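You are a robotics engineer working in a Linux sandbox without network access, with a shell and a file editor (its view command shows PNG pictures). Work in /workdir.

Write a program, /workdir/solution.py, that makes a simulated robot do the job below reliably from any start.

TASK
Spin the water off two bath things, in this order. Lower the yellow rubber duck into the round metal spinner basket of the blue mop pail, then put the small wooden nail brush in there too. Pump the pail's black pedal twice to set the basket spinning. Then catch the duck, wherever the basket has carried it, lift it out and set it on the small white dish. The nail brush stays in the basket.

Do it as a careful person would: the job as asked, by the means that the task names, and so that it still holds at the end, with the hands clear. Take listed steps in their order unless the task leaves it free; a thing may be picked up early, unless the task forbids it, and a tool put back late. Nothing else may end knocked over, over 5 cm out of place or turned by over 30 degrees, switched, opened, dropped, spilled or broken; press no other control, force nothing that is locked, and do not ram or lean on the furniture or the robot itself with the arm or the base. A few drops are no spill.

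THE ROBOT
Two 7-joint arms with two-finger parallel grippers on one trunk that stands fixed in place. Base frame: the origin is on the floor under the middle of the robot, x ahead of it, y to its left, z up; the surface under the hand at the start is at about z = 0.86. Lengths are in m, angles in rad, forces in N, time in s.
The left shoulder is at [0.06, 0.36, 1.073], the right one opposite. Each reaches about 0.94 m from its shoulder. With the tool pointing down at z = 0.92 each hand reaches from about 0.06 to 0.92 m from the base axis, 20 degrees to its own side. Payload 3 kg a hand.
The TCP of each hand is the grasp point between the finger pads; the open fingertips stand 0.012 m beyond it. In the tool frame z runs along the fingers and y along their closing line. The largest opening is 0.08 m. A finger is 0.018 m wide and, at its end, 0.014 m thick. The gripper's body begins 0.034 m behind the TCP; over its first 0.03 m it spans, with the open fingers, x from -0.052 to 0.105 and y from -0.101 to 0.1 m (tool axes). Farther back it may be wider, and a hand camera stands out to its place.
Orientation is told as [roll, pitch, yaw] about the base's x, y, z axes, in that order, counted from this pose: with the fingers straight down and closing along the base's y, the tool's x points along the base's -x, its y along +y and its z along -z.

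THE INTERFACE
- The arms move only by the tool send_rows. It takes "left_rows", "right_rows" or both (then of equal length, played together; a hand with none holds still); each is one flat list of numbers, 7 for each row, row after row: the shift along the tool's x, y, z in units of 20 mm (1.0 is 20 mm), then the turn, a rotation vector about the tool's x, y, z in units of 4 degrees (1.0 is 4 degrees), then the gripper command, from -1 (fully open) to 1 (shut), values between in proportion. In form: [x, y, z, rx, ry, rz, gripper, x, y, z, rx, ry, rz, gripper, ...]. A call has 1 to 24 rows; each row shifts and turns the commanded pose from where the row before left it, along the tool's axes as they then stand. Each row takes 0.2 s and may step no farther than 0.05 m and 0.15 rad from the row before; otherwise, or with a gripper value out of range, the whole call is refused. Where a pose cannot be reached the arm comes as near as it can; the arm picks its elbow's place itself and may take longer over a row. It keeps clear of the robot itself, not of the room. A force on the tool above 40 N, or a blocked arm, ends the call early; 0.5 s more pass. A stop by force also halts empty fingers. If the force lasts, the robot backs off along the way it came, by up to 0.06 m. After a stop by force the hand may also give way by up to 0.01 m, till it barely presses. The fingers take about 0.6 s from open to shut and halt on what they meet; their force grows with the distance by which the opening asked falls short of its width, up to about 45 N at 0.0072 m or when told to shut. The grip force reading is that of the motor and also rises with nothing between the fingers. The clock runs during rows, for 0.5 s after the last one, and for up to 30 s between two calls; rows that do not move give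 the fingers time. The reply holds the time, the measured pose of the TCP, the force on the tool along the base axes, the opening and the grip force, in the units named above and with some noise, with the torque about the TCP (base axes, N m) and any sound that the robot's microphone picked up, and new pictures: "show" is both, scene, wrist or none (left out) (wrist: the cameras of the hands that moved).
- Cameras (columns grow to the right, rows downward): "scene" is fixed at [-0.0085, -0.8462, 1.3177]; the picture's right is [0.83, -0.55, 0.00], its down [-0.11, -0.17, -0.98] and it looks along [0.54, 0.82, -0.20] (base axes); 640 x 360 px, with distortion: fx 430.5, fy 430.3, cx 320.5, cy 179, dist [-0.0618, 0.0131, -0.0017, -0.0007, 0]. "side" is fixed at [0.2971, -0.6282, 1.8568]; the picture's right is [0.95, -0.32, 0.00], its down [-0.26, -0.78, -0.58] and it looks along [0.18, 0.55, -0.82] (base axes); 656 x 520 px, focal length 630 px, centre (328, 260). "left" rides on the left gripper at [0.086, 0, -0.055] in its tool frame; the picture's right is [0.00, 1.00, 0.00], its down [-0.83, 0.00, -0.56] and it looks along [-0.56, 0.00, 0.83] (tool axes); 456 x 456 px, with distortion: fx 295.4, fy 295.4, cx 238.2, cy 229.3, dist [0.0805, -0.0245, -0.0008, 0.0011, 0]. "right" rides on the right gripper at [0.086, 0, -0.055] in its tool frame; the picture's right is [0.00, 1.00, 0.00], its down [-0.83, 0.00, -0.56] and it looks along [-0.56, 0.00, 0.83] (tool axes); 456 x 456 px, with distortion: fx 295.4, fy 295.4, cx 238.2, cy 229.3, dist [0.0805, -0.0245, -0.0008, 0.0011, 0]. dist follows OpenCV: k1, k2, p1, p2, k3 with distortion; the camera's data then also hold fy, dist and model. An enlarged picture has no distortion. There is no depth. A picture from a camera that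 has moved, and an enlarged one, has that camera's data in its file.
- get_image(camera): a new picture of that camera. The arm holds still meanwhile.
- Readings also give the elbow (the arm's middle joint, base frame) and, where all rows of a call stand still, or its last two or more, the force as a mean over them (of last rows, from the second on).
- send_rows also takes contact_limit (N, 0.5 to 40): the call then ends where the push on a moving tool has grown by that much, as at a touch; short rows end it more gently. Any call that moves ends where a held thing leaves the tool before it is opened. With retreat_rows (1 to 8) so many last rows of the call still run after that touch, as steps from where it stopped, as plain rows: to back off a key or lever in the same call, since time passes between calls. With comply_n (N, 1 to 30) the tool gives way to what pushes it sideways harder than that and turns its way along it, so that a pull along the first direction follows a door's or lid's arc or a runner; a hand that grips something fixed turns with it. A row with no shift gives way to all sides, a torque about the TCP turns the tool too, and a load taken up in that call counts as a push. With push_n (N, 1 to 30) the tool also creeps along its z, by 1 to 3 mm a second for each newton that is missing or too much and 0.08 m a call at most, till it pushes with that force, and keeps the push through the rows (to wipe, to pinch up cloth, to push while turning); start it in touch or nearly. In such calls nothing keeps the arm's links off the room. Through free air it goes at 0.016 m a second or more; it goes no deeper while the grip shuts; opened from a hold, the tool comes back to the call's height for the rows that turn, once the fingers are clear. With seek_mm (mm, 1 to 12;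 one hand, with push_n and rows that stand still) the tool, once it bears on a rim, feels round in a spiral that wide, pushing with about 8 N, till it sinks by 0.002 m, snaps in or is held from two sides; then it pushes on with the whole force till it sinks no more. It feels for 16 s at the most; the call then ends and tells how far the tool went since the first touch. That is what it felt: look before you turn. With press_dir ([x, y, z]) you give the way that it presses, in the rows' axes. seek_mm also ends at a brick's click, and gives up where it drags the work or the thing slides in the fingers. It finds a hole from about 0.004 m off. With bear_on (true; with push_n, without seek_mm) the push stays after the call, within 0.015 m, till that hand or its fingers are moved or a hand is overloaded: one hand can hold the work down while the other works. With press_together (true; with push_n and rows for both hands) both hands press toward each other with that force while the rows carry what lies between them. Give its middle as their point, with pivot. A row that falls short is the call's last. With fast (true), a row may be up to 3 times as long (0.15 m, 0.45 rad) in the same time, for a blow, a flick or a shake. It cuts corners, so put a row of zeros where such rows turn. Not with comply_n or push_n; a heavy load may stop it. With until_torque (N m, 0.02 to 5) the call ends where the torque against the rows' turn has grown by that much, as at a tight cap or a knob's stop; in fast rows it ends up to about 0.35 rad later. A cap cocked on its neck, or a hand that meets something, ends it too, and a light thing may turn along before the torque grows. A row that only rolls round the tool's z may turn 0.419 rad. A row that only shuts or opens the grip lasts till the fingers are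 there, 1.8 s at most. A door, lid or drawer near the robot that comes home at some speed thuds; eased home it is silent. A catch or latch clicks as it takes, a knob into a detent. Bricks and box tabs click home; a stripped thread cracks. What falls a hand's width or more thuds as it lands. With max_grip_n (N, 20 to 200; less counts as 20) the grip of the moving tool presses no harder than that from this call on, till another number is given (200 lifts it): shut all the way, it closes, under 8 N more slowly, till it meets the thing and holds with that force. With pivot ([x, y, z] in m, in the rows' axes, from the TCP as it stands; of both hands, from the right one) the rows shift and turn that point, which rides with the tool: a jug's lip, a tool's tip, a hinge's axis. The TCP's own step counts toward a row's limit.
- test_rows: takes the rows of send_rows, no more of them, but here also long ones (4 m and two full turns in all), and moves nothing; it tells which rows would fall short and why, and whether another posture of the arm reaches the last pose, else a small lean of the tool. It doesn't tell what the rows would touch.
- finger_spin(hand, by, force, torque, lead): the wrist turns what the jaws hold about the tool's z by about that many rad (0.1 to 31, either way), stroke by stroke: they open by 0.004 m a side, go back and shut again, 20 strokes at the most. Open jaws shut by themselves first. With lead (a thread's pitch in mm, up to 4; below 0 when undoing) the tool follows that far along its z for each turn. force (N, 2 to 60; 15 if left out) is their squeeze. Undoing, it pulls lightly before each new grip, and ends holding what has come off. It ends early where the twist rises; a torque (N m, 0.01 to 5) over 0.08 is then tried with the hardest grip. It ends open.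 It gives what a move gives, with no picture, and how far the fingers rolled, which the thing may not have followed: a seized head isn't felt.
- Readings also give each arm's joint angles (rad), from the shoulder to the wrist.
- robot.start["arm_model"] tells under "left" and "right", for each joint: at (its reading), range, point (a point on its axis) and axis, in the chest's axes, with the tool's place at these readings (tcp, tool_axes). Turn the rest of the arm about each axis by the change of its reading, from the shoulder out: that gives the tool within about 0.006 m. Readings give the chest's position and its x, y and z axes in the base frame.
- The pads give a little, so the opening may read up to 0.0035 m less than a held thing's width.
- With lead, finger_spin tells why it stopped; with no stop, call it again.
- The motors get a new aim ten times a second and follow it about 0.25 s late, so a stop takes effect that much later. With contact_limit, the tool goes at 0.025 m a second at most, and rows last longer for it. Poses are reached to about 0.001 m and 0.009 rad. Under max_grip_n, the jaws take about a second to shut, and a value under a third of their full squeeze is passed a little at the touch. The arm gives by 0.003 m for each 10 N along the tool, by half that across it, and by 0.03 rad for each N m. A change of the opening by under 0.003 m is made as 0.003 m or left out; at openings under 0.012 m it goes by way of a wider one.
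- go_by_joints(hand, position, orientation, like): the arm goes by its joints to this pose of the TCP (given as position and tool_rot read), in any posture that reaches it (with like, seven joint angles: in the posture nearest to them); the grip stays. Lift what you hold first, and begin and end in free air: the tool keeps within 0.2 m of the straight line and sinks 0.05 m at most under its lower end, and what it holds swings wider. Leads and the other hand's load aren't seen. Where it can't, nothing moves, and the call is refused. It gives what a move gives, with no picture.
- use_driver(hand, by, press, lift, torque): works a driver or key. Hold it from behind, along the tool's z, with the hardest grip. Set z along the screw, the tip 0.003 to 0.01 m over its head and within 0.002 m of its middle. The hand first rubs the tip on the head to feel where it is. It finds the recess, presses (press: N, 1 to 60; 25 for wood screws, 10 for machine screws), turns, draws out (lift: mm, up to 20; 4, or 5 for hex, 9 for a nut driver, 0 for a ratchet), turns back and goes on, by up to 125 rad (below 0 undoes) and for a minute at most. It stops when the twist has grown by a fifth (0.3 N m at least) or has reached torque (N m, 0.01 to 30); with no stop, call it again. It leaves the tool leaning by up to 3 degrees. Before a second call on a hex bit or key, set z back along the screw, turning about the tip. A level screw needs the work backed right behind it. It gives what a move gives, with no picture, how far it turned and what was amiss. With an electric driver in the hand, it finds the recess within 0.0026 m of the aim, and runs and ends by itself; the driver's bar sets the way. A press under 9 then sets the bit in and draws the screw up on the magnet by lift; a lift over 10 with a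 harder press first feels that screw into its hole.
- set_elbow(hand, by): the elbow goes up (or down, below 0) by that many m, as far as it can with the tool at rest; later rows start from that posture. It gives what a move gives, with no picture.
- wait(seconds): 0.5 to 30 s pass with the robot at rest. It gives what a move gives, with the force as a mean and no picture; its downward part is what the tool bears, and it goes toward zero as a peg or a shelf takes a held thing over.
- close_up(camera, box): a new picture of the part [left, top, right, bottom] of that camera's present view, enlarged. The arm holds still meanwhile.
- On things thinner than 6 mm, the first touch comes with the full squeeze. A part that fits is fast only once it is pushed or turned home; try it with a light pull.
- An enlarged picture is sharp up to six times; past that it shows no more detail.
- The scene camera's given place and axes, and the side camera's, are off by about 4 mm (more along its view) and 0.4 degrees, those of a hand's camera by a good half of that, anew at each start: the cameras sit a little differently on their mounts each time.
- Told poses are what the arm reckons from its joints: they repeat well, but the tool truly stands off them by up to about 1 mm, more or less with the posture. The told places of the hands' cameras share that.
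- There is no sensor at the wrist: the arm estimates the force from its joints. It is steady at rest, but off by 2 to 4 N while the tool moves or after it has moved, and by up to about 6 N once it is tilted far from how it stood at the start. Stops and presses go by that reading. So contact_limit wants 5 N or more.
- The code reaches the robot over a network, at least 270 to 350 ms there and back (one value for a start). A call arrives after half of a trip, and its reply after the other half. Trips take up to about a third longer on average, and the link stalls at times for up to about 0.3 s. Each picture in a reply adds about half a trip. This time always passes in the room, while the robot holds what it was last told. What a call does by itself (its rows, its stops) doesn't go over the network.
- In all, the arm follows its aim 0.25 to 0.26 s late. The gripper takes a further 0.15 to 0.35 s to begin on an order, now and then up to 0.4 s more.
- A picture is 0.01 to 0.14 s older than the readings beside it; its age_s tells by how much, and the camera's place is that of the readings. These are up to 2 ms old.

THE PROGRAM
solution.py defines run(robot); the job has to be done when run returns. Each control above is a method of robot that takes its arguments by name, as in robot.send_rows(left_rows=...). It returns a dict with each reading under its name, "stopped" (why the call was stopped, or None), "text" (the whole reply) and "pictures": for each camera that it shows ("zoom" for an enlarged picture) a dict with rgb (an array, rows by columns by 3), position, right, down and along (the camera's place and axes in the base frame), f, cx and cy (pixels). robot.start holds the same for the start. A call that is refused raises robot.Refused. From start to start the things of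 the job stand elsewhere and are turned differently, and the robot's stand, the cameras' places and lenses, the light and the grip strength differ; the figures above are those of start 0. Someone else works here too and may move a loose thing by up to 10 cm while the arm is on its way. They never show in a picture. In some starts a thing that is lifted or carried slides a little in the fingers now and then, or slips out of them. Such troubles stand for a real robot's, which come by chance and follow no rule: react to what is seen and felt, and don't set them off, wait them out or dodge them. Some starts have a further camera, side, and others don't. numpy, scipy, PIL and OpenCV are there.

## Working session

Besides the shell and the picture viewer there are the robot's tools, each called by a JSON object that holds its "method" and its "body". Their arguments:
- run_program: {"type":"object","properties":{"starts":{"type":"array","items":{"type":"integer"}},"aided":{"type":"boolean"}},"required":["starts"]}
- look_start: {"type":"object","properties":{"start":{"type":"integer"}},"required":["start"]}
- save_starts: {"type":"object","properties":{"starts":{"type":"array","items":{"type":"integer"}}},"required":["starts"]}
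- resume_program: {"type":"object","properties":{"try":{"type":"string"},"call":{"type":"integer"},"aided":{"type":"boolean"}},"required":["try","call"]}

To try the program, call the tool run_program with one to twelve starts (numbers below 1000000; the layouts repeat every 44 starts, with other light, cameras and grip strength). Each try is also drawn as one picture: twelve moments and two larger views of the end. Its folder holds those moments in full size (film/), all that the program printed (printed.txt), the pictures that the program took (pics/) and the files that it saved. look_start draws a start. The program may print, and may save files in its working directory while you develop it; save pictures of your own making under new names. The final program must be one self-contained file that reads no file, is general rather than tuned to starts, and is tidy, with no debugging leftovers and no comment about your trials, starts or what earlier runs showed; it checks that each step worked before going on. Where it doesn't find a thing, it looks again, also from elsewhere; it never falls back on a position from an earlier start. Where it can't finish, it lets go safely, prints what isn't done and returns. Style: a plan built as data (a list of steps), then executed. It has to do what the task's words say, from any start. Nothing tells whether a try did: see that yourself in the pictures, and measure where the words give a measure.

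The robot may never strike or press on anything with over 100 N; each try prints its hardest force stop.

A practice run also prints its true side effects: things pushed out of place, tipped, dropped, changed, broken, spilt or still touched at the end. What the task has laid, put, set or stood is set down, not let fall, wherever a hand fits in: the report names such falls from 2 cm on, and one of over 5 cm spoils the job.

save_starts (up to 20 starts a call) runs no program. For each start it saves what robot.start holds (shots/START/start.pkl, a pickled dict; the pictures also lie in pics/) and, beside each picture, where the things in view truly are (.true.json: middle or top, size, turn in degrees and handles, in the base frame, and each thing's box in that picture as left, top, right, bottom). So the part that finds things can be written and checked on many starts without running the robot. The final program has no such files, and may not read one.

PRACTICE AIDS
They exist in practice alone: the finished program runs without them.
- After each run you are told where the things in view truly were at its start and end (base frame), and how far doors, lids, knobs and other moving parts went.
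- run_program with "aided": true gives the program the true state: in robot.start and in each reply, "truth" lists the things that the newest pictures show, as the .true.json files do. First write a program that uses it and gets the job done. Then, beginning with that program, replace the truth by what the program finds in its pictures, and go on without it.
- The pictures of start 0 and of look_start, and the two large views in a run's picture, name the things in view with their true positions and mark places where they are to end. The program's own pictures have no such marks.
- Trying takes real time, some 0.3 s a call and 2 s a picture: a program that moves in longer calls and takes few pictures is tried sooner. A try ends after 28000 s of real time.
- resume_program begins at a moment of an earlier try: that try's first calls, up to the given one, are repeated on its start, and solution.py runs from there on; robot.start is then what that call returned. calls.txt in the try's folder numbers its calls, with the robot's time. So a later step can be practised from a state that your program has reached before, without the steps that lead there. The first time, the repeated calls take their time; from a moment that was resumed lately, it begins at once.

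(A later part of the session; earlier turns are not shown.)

```bash
cd /workdir; cat src/a_geometry.py src/b_shapes.py src/c_views.py
```

```text
"""Spin the water off a rubber duck and a nail brush in the basket of a mop pail.

The job is the list PLAN at the end of this file. Things are found by fitting their outlines
to the pictures of the hand cameras, and every grip and set-down is picked from many
candidates by reach and free room. Lengths are in m and angles in rad; a pose is a 4 x 4
matrix in the base frame, and most helpers take whole stacks of poses.
"""
from contextlib import contextmanager
from dataclasses import dataclass
from functools import cached_property
from typing import Callable

import cv2
import numpy as np
from scipy import ndimage
from scipy.optimize import least_squares
from scipy.spatial.distance import cdist
from scipy.spatial.transform import Rotation

AHEAD, LEFT, UP = np.eye(3)
FLAT = AHEAD + LEFT

COUNTER = 0.86
BASKET_FLOOR = COUNTER + 0.118
BASKET_RIM = COUNTER + 0.205
PAIL_RIM = COUNTER + 0.24
DISH_FLOOR = COUNTER + 0.004
TRAVEL_HEIGHT = PAIL_RIM + 0.09
LOW_CARRY = 0.045
BASKET_RADIUS = 0.098
PAIL_FOOT, PAIL_MOUTH, PAIL_RADIUS = 0.126, 0.133, 0.14
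PEDAL_PIVOT, PEDAL_TREAD = np.array([0.163, 0.0, 0.085]), np.array([0.088, 0.0, 0.007])
PEDAL_SLOPE, PEDAL_TRAVEL = np.radians([12, 42])
CAMERA_PLACE, CAMERA_SLANT = np.array([0.086, 0.0, -0.055]), np.radians(34)
WIDE_OPEN = 0.08


class Setback(Exception):
    """One attempt went wrong; the step looks again and repeats it."""


class Failure(Exception):
    """A step cannot be finished."""


# ---------------------------------------------------------------------------- geometry

def dot(a, b):
    return np.einsum("...i,...i", a, b)


def length(vectors):
    return np.sqrt(dot(vectors, vectors))


def unit(vectors):
    return vectors / np.maximum(length(vectors), 1e-9)[..., None]


def apart(a, b):
    """Distance between points as seen from above."""
    return length((a - b)[..., :2])


def bearing(vectors):
    return np.arctan2(vectors[..., 1], vectors[..., 0])


def wrap(angle):
    return (angle + np.pi) % (2 * np.pi) - np.pi


def ramp(value, zero, one):
    return np.clip((value - zero) / (one - zero), 0, 1)


def only(allowed):
    """A cost that rules out what isn't allowed."""
    return np.where(allowed, 0.0, np.inf)


def around(count):
    return np.arange(count) * 2 * np.pi / count


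def combinations(*options):
    """Every combination of the options, as one flat array for each of them."""
    return [grid.ravel() for grid in np.meshgrid(*options, indexing="ij")]


def ring(radius, height, count):
    angles = around(count)
    return np.c_[radius * np.cos(angles), radius * np.sin(angles), np.full(count, height)]


def shift(offsets):
    poses = np.tile(np.eye(4), np.shape(offsets)[:-1] + (1, 1))
    poses[..., :3, 3] = offsets
    return poses


def turn(axis, angle=1.0):
    vectors = np.asarray(axis) * np.asarray(angle)[..., None]
    poses = shift(np.zeros(vectors.shape))
    matrices = Rotation.from_rotvec(vectors.reshape(-1, 3)).as_matrix()
    poses[..., :3, :3] = matrices.reshape(vectors.shape + (3,))
    return poses


def origin(poses):
    return poses[..., :3, 3]


def axis(poses, index):
    return poses[..., :3, index]


def moved_to(poses, positions):
    return shift(positions - origin(poses)) @ poses


def placed(poses, points):
    """The points of a body, as they lie when the body has these poses."""
    return points @ np.swapaxes(poses[..., :3, :3], -1, -2) + poses[..., None, :3, 3]


def tool_pose(heading, pitch=0.0, roll=0.0):
    """The hand with its camera looking toward heading; pitch swings the fingers back, roll aside."""
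    return turn(UP, heading) @ turn(LEFT, pitch + np.pi) @ turn(AHEAD, roll)


def blob(centre, radii, box=(0, 0, 0), pitch=0.0):
    """Points on an ellipsoid or, given a box's half sizes, on that box rounded by it."""
    index = np.arange(300) + 0.5
    rise, swing = 1 - index / 150, index * np.pi * (3 - np.sqrt(5))
    width = np.sqrt(1 - rise ** 2)
    ball = np.c_[width * np.cos(swing), width * np.sin(swing), rise]
    return placed(shift(centre) @ turn(LEFT, pitch), ball * radii + np.sign(ball) * box)


def balls(start, end, radius, count):
    """A row of balls, each as x, y, z and radius."""
    return np.c_[np.linspace(start, end, count), np.full(count, radius)]


# ------------------------------------------------------------------------------ shapes

def silhouette(points, eye):
    """The corners of a convex part's outline, and the outward normal of each of its edges."""
    ahead = unit(points.mean(axis=0) - eye)
    right = unit(np.cross(ahead, [0.1, 0.9, 0.4]))
    local = (points - eye) @ np.c_[right, np.cross(ahead, right), ahead]
    flat = 1000 * local[:, :2] / np.maximum(local[:, 2:], 0.005)
    corners = points[cv2.convexHull(flat.astype(np.float32), returnPoints=False)[:, 0]]
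    return corners, unit(np.cross(np.roll(corners, -1, axis=0) - corners, corners - eye))


def in_silhouette(normals, eye, points, margin=0.0):
    """Which points the eye sees within a silhouette, widened by the margin."""
    return np.all((points - eye) @ normals.T < margin, axis=-1)


@dataclass(frozen=True, eq=False)
class Shape:
    """What a thing looks like, in its own frame."""
    patches: dict          # for each colour, the convex parts that have it
    core: tuple            # height and inner and outer radius of a ring of the first colour
    radius: float          # of the room that it takes on the counter
    rests: tuple = ((0.0, 0.0),)   # roll and height of the frame for each way it can lie
    yaws: int = 1          # how many turns about the vertical a search has to try
    step: float = 0.004    # spacing of outline points and of searched places
    middle: tuple = (0.0, 0.0, 0.0)  # its centre of mass
    body: np.ndarray = None        # balls that stand for it when room is reckoned
    hull: np.ndarray = None        # points of which the lowest one meets the floor first
    tilt: float = 0.0              # how aslant it may be set down
    slack: tuple = (0.01, 0.01, 1e-4, 1e-3, 1e-3, 0.2)   # how far a fit may shift and turn it

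    @property
    def parts(self):
        return [part for parts in self.patches.values() for part in parts]

    def centre(self, poses):
        return placed(poses, np.array([self.middle]))[..., 0, :]

    def resting(self, roll, height, yaw, centre, floor):
        """The pose in which it lies on a floor, with its centre of mass over the given one."""
        pose = shift(UP * (floor + height)) @ turn(UP, yaw) @ turn(AHEAD, roll)
        return shift((centre - self.centre(pose)) * FLAT) @ pose

    def settled(self, pose, floor):
        """How it comes to lie when it is let go in this pose."""
        rest = max(self.rests, key=lambda rest: pose[2, 1:3] @ [np.sin(rest[0]), np.cos(rest[0])])
        return self.resting(*rest, bearing(axis(pose, 0)), self.centre(pose), floor)

    def outline(self, pose, eye):
        """For each colour, points along its visible outline and their outward normals."""
        for colour, parts in self.patches.items():
            hulls = [silhouette(placed(pose, part), eye) for part in parts]
            points, normals = [], []
            for corners, outward in hulls:
                edges = np.roll(corners, -1, axis=0) - corners
                spans = length(np.cross(edges, unit(corners - eye)))
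                marks = np.arange(0, spans.sum() - 1e-6, self.step)
                edge = np.searchsorted(np.cumsum(spans), marks, side="right")
                share = (marks - np.cumsum(spans)[edge]) / spans[edge] + 1
                points.append(corners[edge] + share[:, None] * edges[edge])
                normals.append(outward[edge])
            points, normals = np.vstack(points), np.vstack(normals)
            inner = np.any([in_silhouette(outward, eye, points, -2e-4)
                            for _, outward in hulls], axis=0)
            yield colour, points[~inner], normals[~inner]

    def hides(self, pose, eye, points):
        within = [in_silhouette(silhouette(placed(pose, part), eye)[1], eye, points, 0.003)
                  for part in self.parts]
        return np.any(within, axis=0) & (length(points - eye) > length(origin(pose) - eye) - 0.02)


DUCK_HEAD = np.array([0.0162, 0.0, 0.0534])
DUCK_BEAK = blob([0.0369, 0, 0.0508], [0.0067, 0.0143, 0.0045])
DUCK_BODY = np.maximum(blob([-0.0046, 0, 0.0199], [0.0354, 0.035, 0.0228]), [-1, -1, 0])
DUCK = Shape(
    patches={"yellow": [blob(DUCK_HEAD, 0.0217), DUCK_BEAK, DUCK_BODY,
                        blob([-0.0228, 0, 0.0202], [0.0237, 0.03, 0.0164], pitch=0.68)],
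             "orange": [DUCK_BEAK]},
    core=(0.03, 0.0, 0.02), radius=0.046, yaws=24, middle=(0.0, 0.0, 0.03), hull=DUCK_BODY, tilt=0.25,
    rests=((0.0, 0.0), (np.pi / 2, 0.034), (-np.pi / 2, 0.034)),
    body=np.vstack([np.r_[DUCK_HEAD, 0.022], balls([0.036, -0.007, 0.051], [0.036, 0.007, 0.051], 0.008, 2),
                    np.c_[ring(0.014, 0.021, 6) - 0.005 * AHEAD, np.full(6, 0.021)],
                    balls([-0.026, -0.01, 0.02], [-0.026, 0.01, 0.02], 0.017, 2)]))
BRUSH = Shape(
    patches={"wood": [blob([0, 0, 0.0065], [0.0124, 0.0124, 0.0051], box=[0.035, 0.0056, 0.0065])]},
    core=(0.024, 0.0, 0.014), radius=0.05, yaws=24, hull=blob([0, 0, 0], 0.002, box=[0.044, 0.014, 0.015]), tilt=0.55,
    rests=((0.0, 0.017), (np.pi / 2, 0.018), (np.pi, 0.017)),
    body=balls([-0.031, 0, 0], [0.031, 0, 0], 0.018, 7))
DISH = Shape(
    patches={"white": [np.vstack([ring(0.052, 0.012, 60), ring(0.035, 0.0, 30)])]},
    core=(0.008, 0.0, 0.04), radius=0.052)
PAIL = Shape(
    patches={"blue": [np.vstack([ring(PAIL_RADIUS, PAIL_RIM - COUNTER, 90), ring(PAIL_FOOT, 0.0, 90)])],
             "metal": [ring(0.1045, BASKET_RIM + 0.002 - COUNTER, 90)]},
    core=(PAIL_RIM - COUNTER, 0.125, PAIL_RADIUS), radius=0.15, step=0.008,
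    slack=(0.01, 0.01, 0.004, 1e-3, 1e-3, 1e-3))
PEDAL = Shape(
    patches={"black": [placed(shift(PEDAL_PIVOT) @ turn(LEFT, -PEDAL_SLOPE),
                              blob([0.055, 0, 0.002], 0.003, box=[0.052, 0.031, 0.002]))]},
    core=None, radius=0.065, middle=(0.215, 0.0, 0.095), slack=(0.003, 0.003, 1e-4, 1e-3, 1e-3, 0.2),
    body=np.vstack([balls([0.14, 0, height], [0.245, 0, height], 0.042, 4) for height in (0.03, 0.08)]))
SHAPES = {"pail": PAIL, "duck": DUCK, "brush": BRUSH, "dish": DISH, "pedal": PEDAL}


@dataclass
class Fit:
    """A pose for a shape, and how well its outline then agrees with the pictures."""
    score: float = 0.0
    pose: np.ndarray = None

    @property
    def likely(self):
        return self.score > 0.12

    @property
    def sure(self):
        return self.score > 0.26


def best_of(fits):
    return max(fits, key=lambda fit: fit.score, default=Fit())


# ---------------------------------------------------------------------------- pictures

DISC = cv2.getStructuringElement(cv2.MORPH_ELLIPSE, (7, 7))


def grain(rgb):
    """How speckled the picture is at each pixel; the border of a plain surface stays sharp."""
    grey = cv2.GaussianBlur(rgb.mean(axis=2), (0, 0), 0.7) + 15
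    speckle = np.log(cv2.morphologyEx(grey, cv2.MORPH_CLOSE, DISC) / cv2.morphologyEx(grey, cv2.MORPH_OPEN, DISC))
    return cv2.medianBlur(speckle, 5)


def mottle(rgb):
    """How much the picture varies in every direction around each pixel; lines and edges don't count."""
    grey = np.log(cv2.GaussianBlur(rgb.mean(axis=2), (0, 0), 0.9) + 30)
    return cv2.blur(np.sqrt(np.maximum(cv2.cornerMinEigenVal(grey, 5), 0)), (3, 3))


def counter_look(rgb):
    """Colour, grain and mottle of the counter, the most mottled of the dull surfaces in view."""
    smooth, mottled = cv2.blur(rgb, (9, 9)), mottle(rgb)
    even = cv2.erode(mottled, DISC, iterations=3)
    dull = (smooth.min(axis=2) >= 0.55 * smooth.max(axis=2)) & (smooth.mean(axis=2) > 30)
    chosen = dull & (even >= np.percentile(even[dull], 80))
    return np.median(np.dstack([smooth, grain(rgb), mottled])[chosen], axis=0)


def bare_counter(rgb, look):
    """The large patches that look like the counter's top."""
    balanced = (cv2.blur(rgb, (7, 7)) + 2) / look[:3]
    alike = (balanced.min(axis=2) > 0.72 * balanced.max(axis=2)) & (balanced.mean(axis=2) > 0.2)
    mask = cv2.medianBlur((alike & (mottle(rgb) > 0.35 * look[4])).astype(np.uint8), 7)
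    plain = ndimage.binary_opening(grain(rgb) < 0.25 * look[3])
    mask[ndimage.binary_dilation(plain, iterations=3)] = 0
    mask = cv2.erode(cv2.morphologyEx(mask, cv2.MORPH_OPEN, DISC, iterations=2), DISC)
    _, labels, stats, _ = cv2.connectedComponentsWithStats(mask)
    return mask * (stats[labels, cv2.CC_STAT_AREA] > 1500)


def colour_maps(rgb, look):
    """For each colour of the job, how much each pixel has of it, from 0 to 1."""
    def within(quantity, *limits):
        return np.interp(quantity, limits, [0, 1, 1, 0])

    balanced = (cv2.GaussianBlur(rgb, (0, 0), 0.8) + 2) / look[:3].astype(np.float32)
    hue, saturation, value = cv2.split(cv2.cvtColor(balanced, cv2.COLOR_RGB2HSV))
    speckle = grain(rgb) / look[3]
    brightness = np.sqrt(ramp(value, 0.08, 1.8))
    # Ratios of the channels tell wood from yellow in light and shade alike.
    red, warm = np.log(balanced[..., 0] / balanced[..., 1]), np.log(balanced[..., 1] / balanced[..., 2])
    tint = np.degrees(np.arctan2(red, warm))
    orange = ramp(red, 0.45, 0.75) * ramp(warm, 0.0, 0.3) * ramp(value, 0.1, 0.3)
    yellow = within(tint, -18, -8, 12, 22) * ramp(warm, 0.35, 1.4)
    wood = within(tint, 10, 18, 38, 50) * ramp(red + warm, 0.15, 0.45) * ramp(red, 0.9, 0.6)
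    blue = within(hue, 180, 192, 215, 232) * ramp(saturation, 0.15, 0.5) * ramp(value, 0.02, 0.08)
    # The pedal is glossy: it looks dark, or grey and smooth where it mirrors a lamp.
    dark = ramp(cv2.morphologyEx(value, cv2.MORPH_CLOSE, DISC) ** 0.5, 1.1, 0.45)
    black = np.maximum(0.65 * dark, ramp(speckle, 0.6, 0.25) * ramp(value, 2.5, 1.2)) * (1 - blue)
    return {"yellow": np.maximum(yellow, orange) * brightness, "orange": orange, "wood": wood * brightness,
            "blue": blue, "metal": (1 - blue) * ramp(value, 0.1, 0.4),
            "white": ramp(speckle, 0.52, 0.17) * ramp(value, 0.25, 0.8) * ramp(saturation, 0.35, 0.18),
            "black": black,
            "bare": bare_counter(rgb, look)}


class Camera:
    """One camera: how the counter looks to it, and how far it sits off its told place."""

    def __init__(self):
        self.mount = np.eye(4)
        self.looks, self.features, self.matches = [], [], []

    def view(self, picture, opening=None, overview=False):
        """Makes a view of a picture; an overview of the counter also teaches the camera."""
        rgb = picture["rgb"].astype(np.float32)
        if overview:
            self.looks.append(counter_look(rgb))
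        view = View(picture, self, colour_maps(rgb, max(self.looks, key=lambda look: look[4])))
        if opening is not None:
            view.mask_fingers(opening)
            if overview:
                self.match(view, picture["rgb"])
                self.calibrate()
        return view

    def on_counter(self, told, rays, mount):
        poses = told @ mount
        rays = (poses[..., :3, :3] @ rays[..., None])[..., 0]
        return origin(poses) + rays * (COUNTER - origin(poses)[..., 2:]) / np.minimum(rays[:, 2:], -0.2)

    def match(self, view, rgb):
        """Pairs specks of the counter in this view with the same specks in earlier ones."""
        grey, bare = cv2.cvtColor(rgb, cv2.COLOR_RGB2GRAY), (view.maps["bare"] > 0).astype(np.uint8)
        keys, marks = cv2.SIFT_create(contrastThreshold=0.02).detectAndCompute(grey, bare)
        if len(keys) < 20:
            return
        rays = view.rays(np.array([key.pt for key in keys]) - 0.25)
        for told, earlier_rays, earlier_marks in self.features[-6:]:
            pairs = np.array([(best.queryIdx, best.trainIdx)
                              for best, second in cv2.BFMatcher().knnMatch(marks, earlier_marks, k=2)
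                              if best.distance < 0.78 * second.distance], int).reshape(-1, 2)
            here, there = rays[pairs[:, 0]], earlier_rays[pairs[:, 1]]
            spots = [1000 * self.on_counter(*seen, self.mount)[:, :2].copy()
                     for seen in ((view.told, here), (told, there))]
            close = np.flatnonzero(apart(*spots) < 20)
            if len(close) >= 20:
                _, alike = cv2.findHomography(spots[0][close], spots[1][close], cv2.RANSAC, 2.0)
                close = close[alike.ravel() > 0]
            if len(close) >= 20:
                self.matches.append((view.told, here[close], told, there[close]))
        self.features.append((view.told, rays, marks))

    def calibrate(self):
        """Finds the mount that brings paired specks together; the arm itself errs a little too."""
        def mount(error):
            return shift(error[:3] * 0.0025) @ turn(error[3:] * 0.004)

        def residuals(error):
            guess, parts = mount(error), [error]
            for pair in self.matches:
                misses = self.on_counter(*pair[:2], guess) - self.on_counter(*pair[2:], guess)
                parts.append((misses - 0.9 * misses.mean(axis=0)).ravel() * 1e4 / len(misses) ** 0.5)
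            return np.concatenate(parts)

        if self.matches:
            self.mount = mount(least_squares(residuals, np.zeros(6), bounds=(-4, 4)).x)


class View:
    """One picture, as colour maps, and the place it was taken from."""

    def __init__(self, picture, camera, maps):
        self.camera = camera
        self.maps = {name: image.astype(np.float32) for name, image in maps.items()}
        left, _, right = np.linalg.svd(np.c_[picture["right"], picture["down"], picture["along"]])
        self.told = shift(np.asarray(picture["position"]))
        self.told[:3, :3] = left @ right
        self.focus = np.array([picture["f"], picture.get("fy") or picture["f"]])
        self.centre = np.array([picture["cx"], picture["cy"]])
        self.distortion = np.zeros(5) if picture.get("dist") is None else np.asarray(picture["dist"], float)

    @property
    def eye(self):
        return origin(self.told @ self.camera.mount)

    def pixel_size(self, point):
        return length(point - self.eye) / self.focus[0]

    def rays(self, pixels):
        ideal = cv2.undistortPoints(((pixels - self.centre) / self.focus)[:, None], np.eye(3), self.distortion)
        return np.c_[ideal[:, 0], np.ones(len(pixels))]

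    def pixels(self, local):
        """Column and row of points given in the camera's frame; far outside if out of view."""
        depth = np.maximum(local[..., 2], 1e-3)
        x, y = local[..., 0] / depth, local[..., 1] / depth
        k1, k2, p1, p2, k3 = self.distortion
        r2 = x * x + y * y
        gain = np.where(r2 < 1.6, 1 + r2 * (k1 + r2 * (k2 + r2 * k3)), 10)
        return np.stack([x * gain + 2 * p1 * x * y + p2 * (r2 + 2 * x * x),
                         y * gain + 2 * p2 * x * y + p1 * (r2 + 2 * y * y)], axis=-1) * self.focus + self.centre

    def sample(self, colour, points):
        """The colour's map at these points; not a number where the picture doesn't show them."""
        pixels = self.pixels(placed(np.linalg.inv(self.told @ self.camera.mount), points))
        return ndimage.map_coordinates(self.maps[colour], [pixels[..., 1], pixels[..., 0]], order=1, cval=np.nan)

    def mask_fingers(self, opening):
        along = np.array([-np.sin(CAMERA_SLANT), 0, np.cos(CAMERA_SLANT)])
        mask = np.zeros(self.maps["blue"].shape, np.uint8)
        for side in (-1, 1):
            corners = np.array([[x, side * (opening / 2 + y), z] for x in (-0.011, 0.011)
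                                for y, z in ((0, 0.013), (0.017, 0.013), (0, -0.034), (0.032, -0.034))])
            pixels = self.pixels((corners - CAMERA_PLACE) @ np.c_[LEFT, np.cross(along, LEFT), along])
            cv2.fillConvexPoly(mask, cv2.convexHull(pixels.astype(np.int32)), 1)
        mask = cv2.dilate(mask, np.ones((17, 17), np.uint8)) > 0
        for image in self.maps.values():
            image[mask] = np.nan
```

```bash
cd /workdir; cat src/d_scene.py src/e_arm.py
```

```text
# ------------------------------------------------------------------------------- scene

class Counter:
    """The counter's front edge, and how high the other things on it stand."""

    CELL = 0.01
    LEVELS = 9      # what stands higher than so many cells counts as high as the pail
    CORNER = np.array([-0.1, -1.15, COUNTER])

    def __init__(self):
        self.cells = self.CORNER + self.CELL * np.moveaxis(np.mgrid[:135, :230, :1], 0, -1)[:, :, 0]
        self.levels = np.full(self.cells.shape[:2], self.LEVELS)
        self.seen = np.zeros(self.levels.shape, bool)
        self.clean = np.zeros(self.levels.shape, bool)   # seen bare from so near that small things show
        self.inward, self.edge, self.field = AHEAD, 0.0, None

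    def depth(self, points):
        """How far the points lie behind the front edge."""
        return points @ self.inward - self.edge

    def carve(self, view):
        """Nothing stands in the way of a ray that ends on bare counter."""
        bare = view.sample("bare", self.cells)
        self.seen |= np.isfinite(bare)
        self.clean |= (bare > 0.9) & (length(self.cells - view.eye) < 0.52)
        for level in reversed(range(self.LEVELS)):
            clear = view.sample("bare", self.cells + UP * level * self.CELL) > 0.9
            self.levels[clear & (self.levels > level)] = level
        self.revise()

    def clear(self, centre, radius):
        """Takes a thing of the job out of the map."""
        under = apart(self.cells, centre) < radius
        self.levels[under], self.clean[under] = 0, True
        self.revise()

    def revise(self):
        """The counter runs along the longest straight border of its bare top."""
        self.field = None
        top = ndimage.binary_opening(self.levels == 0, np.ones((7, 7)))
        border = self.cells[top & ndimage.binary_dilation(self.seen & (self.levels > 0))]
        if len(border):
            inwards = ring(1.0, 0.0, 360)[abs(wrap(around(360))) < 1.2]
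            votes = [np.convolve(np.bincount(((border @ inward + 2) / self.CELL).astype(int)), [1, 2, 1]).max()
                     for inward in inwards]
            self.inward = inwards[np.argmax(votes)]
            depths = self.cells[self.seen | top] @ self.inward
            order = np.argsort(depths)
            self.edge = depths[order][np.argmin(np.cumsum(top[self.seen | top][order] - 0.1))]

    def room(self, points):
        """Distance from the points to whatever else stands on the counter."""
        if self.field is None:
            levels = np.where(self.levels < self.LEVELS, self.levels, (PAIL_RIM - COUNTER) / self.CELL)
            levels[(self.depth(self.cells) < 0.04) | (self.levels < 2)] = 0
            self.field = ndimage.distance_transform_edt(np.arange(36) >= levels[..., None]) * self.CELL
        index = np.moveaxis(points - self.CORNER, -1, 0) / self.CELL
        return ndimage.map_coordinates(self.field, index, order=1, mode="nearest") - self.CELL / 2

    def free_spots(self):
        """Places on bare counter with room for a thing."""
        roomy = ndimage.distance_transform_edt(self.clean) * self.CELL > 0.045
        spots = self.cells[::3, ::3][roomy[::3, ::3]]
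        return spots[(self.depth(spots) > 0.07) & (self.depth(spots) < 0.25)]

    def lookouts(self, centre):
        """Places along the front of the counter, to both sides of the centre."""
        middle = centre * FLAT + (0.14 - self.depth(centre)) * self.inward + UP * COUNTER
        return middle + np.outer([-0.45, -0.25, 0.0, 0.25, 0.5, 0.7], np.cross(UP, self.inward))


class Scene:
    """Where the things of the job are, and how to find them in views."""

    SLACK_IN_HAND = (0.004, 0.001, 0.002, 0.03, 0.12, 0.2)

    def __init__(self):
        self.counter = Counter()
        self.poses = {}

    def note(self, name, pose):
        self.poses[name] = moved_to(pose, origin(pose) * FLAT + UP * COUNTER) if name == "pail" else pose
        self.counter.clear(self.spot(name), SHAPES[name].radius + 0.02)

    @contextmanager
    def supposing(self, name, pose):
        before, self.poses[name] = self.poses[name], pose
        yield
        self.poses[name] = before

    def spot(self, name):
        return SHAPES[name].centre(self.poses[name])

    def in_pail(self, point):
        return apart(point, self.spot("pail")) < PAIL_MOUTH

    def floor_under(self, shape, point):
        if shape not in (DUCK, BRUSH):
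            return COUNTER
        if self.in_pail(point):
            return BASKET_FLOOR
        return DISH_FLOOR if "dish" in self.poses and apart(point, self.spot("dish")) < 0.03 else COUNTER

    def behind_pail(self, eye, points):
        """Which points the pail or its basket hides from the eye."""
        if "pail" not in self.poses:
            return np.zeros((eye - points).shape[:-1], bool)
        centre, rays = self.spot("pail"), eye - points

        def rising_to(height):
            return points + rays * np.clip((height - points[..., 2:]) / np.maximum(rays[..., 2:], 1e-3), 0, 1)

        run = (rising_to(PAIL_RIM) - points) * FLAT
        share = np.clip(dot(centre - points, run) / (dot(run, run) + 1e-9), 0, 1)
        wall = PAIL_FOOT + (PAIL_RADIUS - PAIL_FOOT) * share + 0.003
        from_outside = apart(points + share[..., None] * run, centre) < wall
        from_inside = (apart(points + run, centre) > PAIL_MOUTH - 0.003) | (
            (points[..., 2] < BASKET_RIM - 0.005) & (apart(rising_to(BASKET_RIM), centre) > BASKET_RADIUS - 0.003))
        return np.where(apart(points, centre) < PAIL_FOOT - 0.01, from_inside, from_outside)

    def outlines(self, shape, pose, views):
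        """The unhidden pieces of a shape's outline, as view, colour, points and normals."""
        for view in views:
            eye = view.eye
            for colour, points, normals in shape.outline(pose, eye):
                hidden = self.behind_pail(eye, points) & (shape is not PAIL)
                for name in self.poses.keys() & {"duck", "brush"}:
                    if SHAPES[name] is not shape and apart(self.spot(name), origin(pose)) < 0.15:
                        hidden |= SHAPES[name].hides(self.poses[name], eye, points)
                if not hidden.all():
                    yield view, colour, points[~hidden], normals[~hidden]

    def contrast(self, shape, pose, views, offsets=np.zeros((1, 3)), width=0.002):
        """How much more of its colour lies inside the outline than outside, for each offset."""
        total, count = np.zeros((2, len(offsets)))
        for view, colour, points, normals in self.outlines(shape, pose, views):
            across = normals * max(width, 2.5 * view.pixel_size(origin(pose)))
            points = points + offsets[:, None]
            drop = view.sample(colour, points - across) - view.sample(colour, points + across)
            total += np.nansum(drop, axis=1)
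            count += np.isfinite(drop).sum(axis=1)
        return total / (count + 10)

    def refine(self, shape, pose, views, tool=None):
        """Draws the outline onto the nearest edges, as far as its support or the tool allows."""
        frame = shift(origin(pose)) if tool is None else tool
        pivot, axes, drift = origin(frame), frame[:3, :3], np.zeros(6)
        slack = np.array(shape.slack if tool is None else self.SLACK_IN_HAND)
        for reach in (0.008, 0.006, 0.004, 0.003):
            rows, misses = [np.diag(1 / slack)], [-drift / slack]
            steps = np.linspace(-reach, reach, 17)
            for view, colour, points, normals in self.outlines(shape, pose, views):
                pixel = view.pixel_size(origin(pose))
                lines = points[:, None] + normals[:, None] * steps[:, None]
                across = normals[:, None] * max(1.2 * pixel, steps[1] - steps[0])
                drop = view.sample(colour, lines - across) - view.sample(colour, lines + across)
                seen = np.isfinite(drop).all(axis=1)
                drop, points, normals = np.maximum(drop[seen], 0), points[seen], normals[seen]
                votes = (drop * (1 - 0.5 * (steps / reach) ** 2)) ** 4 + 1e-12
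                miss = votes @ steps / votes.sum(axis=1)
                trust = ramp(drop.max(axis=1), 0.05, 0.3) / np.hypot(1, 2.5 * miss / reach) / (0.002 + 2 * pixel)
                rows.append(np.c_[normals @ axes, np.cross(points - pivot, normals) @ axes] * trust[:, None])
                misses.append(miss * trust)
            change = np.linalg.lstsq(np.vstack(rows), np.concatenate(misses), rcond=None)[0]
            drift += change
            pose = shift(pivot + axes @ change[:3]) @ turn(axes @ change[3:]) @ shift(-pivot) @ pose
        return Fit(self.contrast(shape, pose, views)[0], pose)

    def slide(self, shape, pose, views, first=AHEAD, second=LEFT):
        """The best of the poses that lie a few steps from this one along two directions."""
        steps = np.arange(-5, 6) * shape.step
        offsets = np.c_[tuple(combinations(steps, steps))] @ np.array([first, second])
        scores = self.contrast(shape, pose, views, offsets, shape.step)
        return Fit(scores.max(), shift(offsets[scores.argmax()]) @ pose)

    def track(self, name, views):
        """Fits a resting thing close to where it was last seen."""
        rough = self.slide(SHAPES[name], self.poses[name], views)
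        return self.refine(SHAPES[name], rough.pose, views)

    def track_in_hand(self, name, tool, view):
        """Fits a held thing, which may have slid or swung about the fingers' closing line."""
        shape, held = SHAPES[name], np.linalg.inv(tool) @ self.poses[name]
        trials = []
        for swing in np.arange(-2, 3) * 0.25:
            pose = tool @ turn(LEFT, swing) @ held
            rough = self.slide(shape, pose, [view], 0.4 * axis(tool, 0), 0.3 * axis(tool, 2))
            fit = self.refine(shape, rough.pose, [view], tool)
            trials.append(Fit(fit.score * (0.78 if swing else 1), fit.pose))
        return best_of(trials)

    def leads(self, shape, views, centre, radius, floor):
        """The places around the centre where a patch of the shape's colour has about its size."""
        cell = 0.005
        height, inner, outer = shape.core
        span = np.arange(-radius - shape.radius, radius + shape.radius, cell)
        x, y = np.meshgrid(span, span, indexing="ij")
        points = np.stack([x + centre[0], y + centre[1], np.full(x.shape, floor + height)], axis=-1)
        layers = np.array([view.sample(next(iter(shape.patches)), points) for view in views])
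        possible = np.hypot(x, y) < radius
        if shape is not PAIL:
            layers[np.array([self.behind_pail(view.eye, points) for view in views])] = np.nan
            depth = self.counter.depth(points)
            possible &= (self.in_pail(points) == (floor == BASKET_FLOOR)) & (depth > -0.12) & (depth < 0.4)
        colour = np.nansum(layers, axis=0) / (np.isfinite(layers).sum(axis=0) + 0.3)
        size = int((shape.radius + 0.025) / cell)
        spread = np.hypot(*np.mgrid[-size:size + 1, -size:size + 1]) * cell
        core, margin = (spread >= inner) & (spread <= outer), (spread > shape.radius) & (spread <= size * cell)
        merit = cv2.filter2D(colour, -1, core / core.sum() - 0.8 * margin / margin.sum()) * possible
        peaks = (merit == ndimage.maximum_filter(merit, 11)) & (merit > 0.08)
        return list(points[peaks][np.argsort(-merit[peaks])[:3]])

    def match(self, shape, views, lead):
        """Tries each way for the shape to rest near the lead."""
        floor = self.floor_under(shape, lead)
        trials = [self.slide(shape, shape.resting(*rest, yaw, lead, floor), views)
                  for rest in shape.rests for yaw in around(shape.yaws)]
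        trials.sort(key=lambda fit: -fit.score)
        return best_of(self.refine(shape, fit.pose, views) for fit in trials[:5])

    def search(self, name, views, centre, radius):
        """The best fit of a thing within the radius of the centre, on the counter or in the basket."""
        shape = SHAPES[name]
        leads = self.leads(shape, views, centre, radius, COUNTER)
        if shape in (DUCK, BRUSH) and apart(centre, self.spot("pail")) < radius + BASKET_RADIUS:
            leads += self.leads(shape, views, self.spot("pail"), BASKET_RADIUS - 0.02, BASKET_FLOOR)
        return best_of(self.match(shape, views, lead) for lead in leads)

    def search_pedal(self, views):
        """The best fit of the pedal, as a pose at the pail's foot that points along it."""
        poses = shift(self.spot("pail")) @ turn(UP, around(120))
        rough = best_of(Fit(self.contrast(PEDAL, pose, views, width=0.006)[0], pose) for pose in poses)
        return self.refine(PEDAL, rough.pose, views)


# -------------------------------------------------------------------------------- arms

FINGER = np.vstack([[0, 0.007, 0.004, 0.009], [0, 0.009, -0.009, 0.011], [0, 0.013, -0.023, 0.013],
                    *(balls([x, 0.019, -0.01], [x, 0.026, -0.029], 0.005, 3) for x in (-0.01, 0.01))])
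PALM = np.vstack([balls([x, -0.093, -0.042], [x, 0.093, -0.042], 0.008, 11) for x in (-0.01, 0.01)])
HAND = np.vstack([PALM,
                  *(balls([x, -0.088, -0.06], [x, 0.088, -0.06], 0.013, 7) for x in (-0.016, 0.016)),
                  balls([0, -0.072, -0.09], [0, 0.072, -0.09], 0.028, 5),
                  balls([0.05, 0, -0.075], [0.09, 0, -0.065], 0.022, 3),
                  balls([-0.037, -0.012, -0.062], [-0.037, 0.012, -0.062], 0.018, 2),
                  balls([0, 0, -0.135], [0, 0, -0.25], 0.05, 3)])
# Balls along the forearm: distance back from the wrist, offset toward the other arm, radius.
FOREARM = np.array([[0, 0, 0.068], [0, 0.07, 0.078], [0.07, 0.085, 0.073], [0.14, 0.07, 0.08],
                    [0.2, 0.02, 0.095], [0.28, 0, 0.1], [0.36, 0, 0.105]])


class Arm:
    """One arm: what it can reach, the room it takes, and its moves."""

    UPPER, FORE, ELBOW_OFFSET = 0.3266, 0.3928, np.radians(12.1)
    MAX_SPAN, MIN_RADIUS, MAX_TWIST = 0.705, 0.26, 2.62

    def __init__(self, robot, side):
        self.robot, self.side = robot, side
        self.sign = 1 if side == "left" else -1
        start = robot.start
        self.shoulder = start["chest position"] + np.dot(start["arm_model"][side]["point"][1], start["chest axes"])
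        self.camera = Camera()
        self.read(start)
        self.opening = WIDE_OPEN

    def wrist(self, poses):
        """Where the wrist joint is, and the direction from it to the tool's axis."""
        along = axis(poses, 2)
        hub = origin(poses) - 0.207 * along
        outward = unit(hub - self.shoulder - along * dot(hub - self.shoulder, along)[..., None])
        return hub - 0.088 * outward, outward

    def span(self, poses):
        return length(self.wrist(poses)[0] - self.shoulder)

    def twist(self, poses):
        """How far the last joint stands from the middle of its range."""
        outward, facing = self.wrist(poses)[1], -axis(poses, 0)
        angle = np.arctan2(dot(facing, np.cross(outward, axis(poses, 2))), dot(facing, outward))
        return wrap(angle + self.sign * np.pi / 4)

    def strain(self, poses):
        """A cost for awkward poses; infinite for those out of reach."""
        span, twist = self.span(poses), abs(self.twist(poses))
        outward = unit((origin(poses) - self.shoulder) * FLAT)
        lean = axis(poses, 2) * FLAT
        other_lean = lean - outward * np.maximum(dot(lean, outward), 0)[..., None]
        cost = 0.6 * ramp(span, 0.67, self.MAX_SPAN) + 2 * ramp(span, 0.36, 0.25) + 0.05 * twist
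        cost += length(lean) + 2 * dot(other_lean, other_lean)
        swing = self.sign * bearing(outward)
        return cost + only((span > 0.25) & (span < self.MAX_SPAN) & (twist < self.MAX_TWIST) & (length(other_lean) < 0.6)
                           & (apart(origin(poses), self.shoulder) > self.MIN_RADIUS) & (swing > -1.2) & (swing < 1.7))

    def eased(self, poses):
        """The poses, with the fingers swung outward where the arm would else be too short."""
        hinge = np.cross(unit((origin(poses) - self.shoulder) * FLAT), UP)
        for _ in range(3):
            lean = np.clip((self.span(poses) - self.MAX_SPAN) / 0.2, 0, 0.4)
            poses = moved_to(turn(hinge, lean) @ poses, origin(poses))
        return poses

    def bulk(self, poses, openings):
        """Centres and radii of balls that cover the fingers, the hand and the forearm."""
        fingers = [placed(poses, FINGER[:, :3] * [1, side, 1]) + (side * axis(poses, 1) * openings[..., None] / 2)[..., None, :]
                   for side in (-1, 1)]
        wrist = self.wrist(poses)[0][..., None, :]
        span, chord = length(wrist - self.shoulder)[..., None], unit(wrist - self.shoulder)
        bend = np.arccos(np.clip((span ** 2 + self.FORE ** 2 - self.UPPER ** 2) / (2 * span * self.FORE), -1, 1))
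        across = unit(np.cross(chord, UP))
        back = np.cross(across, chord) * np.sin(bend + self.ELBOW_OFFSET) - chord * np.cos(bend + self.ELBOW_OFFSET)
        forearm = wrist + back * FOREARM[:, :1] + self.sign * across * FOREARM[:, 1:2]
        return (np.concatenate(fingers + [placed(poses, HAND[:, :3]), forearm], axis=-2),
                np.r_[FINGER[:, 3], FINGER[:, 3], HAND[:, 3], FOREARM[:, 2]])

    def read(self, reply):
        self.reply = reply
        self.pose = shift(np.array(reply[self.side + "_position"]))
        self.pose[:3, :3] = Rotation.from_euler("xyz", reply[self.side + "_tool_rot"]).as_matrix() @ np.diag([-1, 1, -1])
        self.width = reply[self.side + "_grip_width"]

    @property
    def holding(self):
        return self.opening == 0 and self.width > 0.025 and self.reply[self.side + "_grip_force"] > 6

    def view(self, overview=False):
        """The hand camera's picture from the last reply."""
        picture = self.reply.get("pictures", {}).get(self.side) or self.robot.get_image(camera=self.side)["pictures"][self.side]
        return self.camera.view(picture, self.width, overview)

    def follow(self, poses, speed=0.22, rest=0, **options):
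        """Plays rows through the poses, then rests for some rows; tells whether the tool got there."""
        grip, rows, waypoints = 1 - 2 * self.opening / WIDE_OPEN, [], []
        here = self.pose
        for there in poses:
            spin = Rotation.from_matrix(here[:3, :3].T @ there[:3, :3]).as_rotvec()
            step = origin(there) - origin(here)
            count = int(max(length(step) / (0.2 * speed), length(spin) / 0.14) + 0.999) or 1
            for _ in range(count):
                rows.append([*(step @ here[:3, :3] / count / 0.02), *(spin / count / np.radians(4)), grip])
                here = shift(step / count) @ here @ turn(spin / count)
                waypoints.append(here)
        rows += [[0] * 6 + [grip]] * rest
        waypoints += [here] * rest
        for first in range(0, len(rows), 24):
            last = min(first + 24, len(rows))
            call = {key: value for key, value in options.items() if key != "show" or last == len(rows)}
            call[self.side + "_rows"] = [float(number) for row in rows[first:last] for number in row]
            self.read(self.robot.send_rows(**call))
            if self.reply["stopped"] or length(origin(self.pose) - origin(waypoints[last - 1])) > 0.025:
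                return False
        return True

    def move(self, poses, **options):
        if not self.follow(poses, **options):
            raise Setback(self.reply["stopped"] or f"the {self.side} arm fell short")

    def set_fingers(self, opening, **options):
        self.opening = opening
        self.move([], rest=7 if opening == 0 else 5, **options)

    def swung(self, pose, positions):
        """The pose taken to other positions, with the last joint left as it is."""
        angles = bearing(positions - self.shoulder) - bearing(origin(pose) - self.shoulder)
        return moved_to(turn(UP, angles) @ pose, positions)

    def route(self, start, goal):
        """Poses from the start to the goal that keep the last joint within its range."""
        def split(pose):
            hinge = np.cross(axis(pose, 2), UP)
            lean = unit(hinge) * np.arccos(np.clip(-pose[2, 2], -1, 1))
            heading = bearing(-axis(turn(-lean) @ pose, 0))
            twist = wrap(heading - bearing(origin(pose) - self.shoulder) + self.sign * np.pi / 4)
            return np.r_[origin(pose), lean, twist - self.sign * np.pi / 4]

        first, last = split(start), split(self.eased(goal))
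        count = int(max(length((last - first)[:3]) / 0.04, length((last - first)[3:]) / 0.12)) + 1
        mix = np.linspace(first, last, count + 1)[1:]
        spokes = (mix[:, :3] - self.shoulder) * FLAT
        positions = mix[:, :3] + unit(spokes) * np.maximum(self.MIN_RADIUS - length(spokes), 0)[:, None]
        return self.eased(shift(positions) @ turn(mix[:, 3:6]) @ tool_pose(bearing(spokes) + mix[:, 6]))

    def travel(self, goal):
        self.move(self.route(self.pose, goal), rest=2)

    def raise_elbow(self):
        """Gives the arm the posture that its room is reckoned for."""
        self.read(self.robot.set_elbow(hand=self.side, by=0.3))

    def park(self):
        outward = self.sign * np.pi / 4
        goal = moved_to(tool_pose(outward), (self.shoulder + 0.36 * axis(turn(UP, outward), 0)) * FLAT + UP * (TRAVEL_HEIGHT + 0.06))
        if length(origin(goal) - origin(self.pose)) > 0.01:
            self.travel(goal)
```

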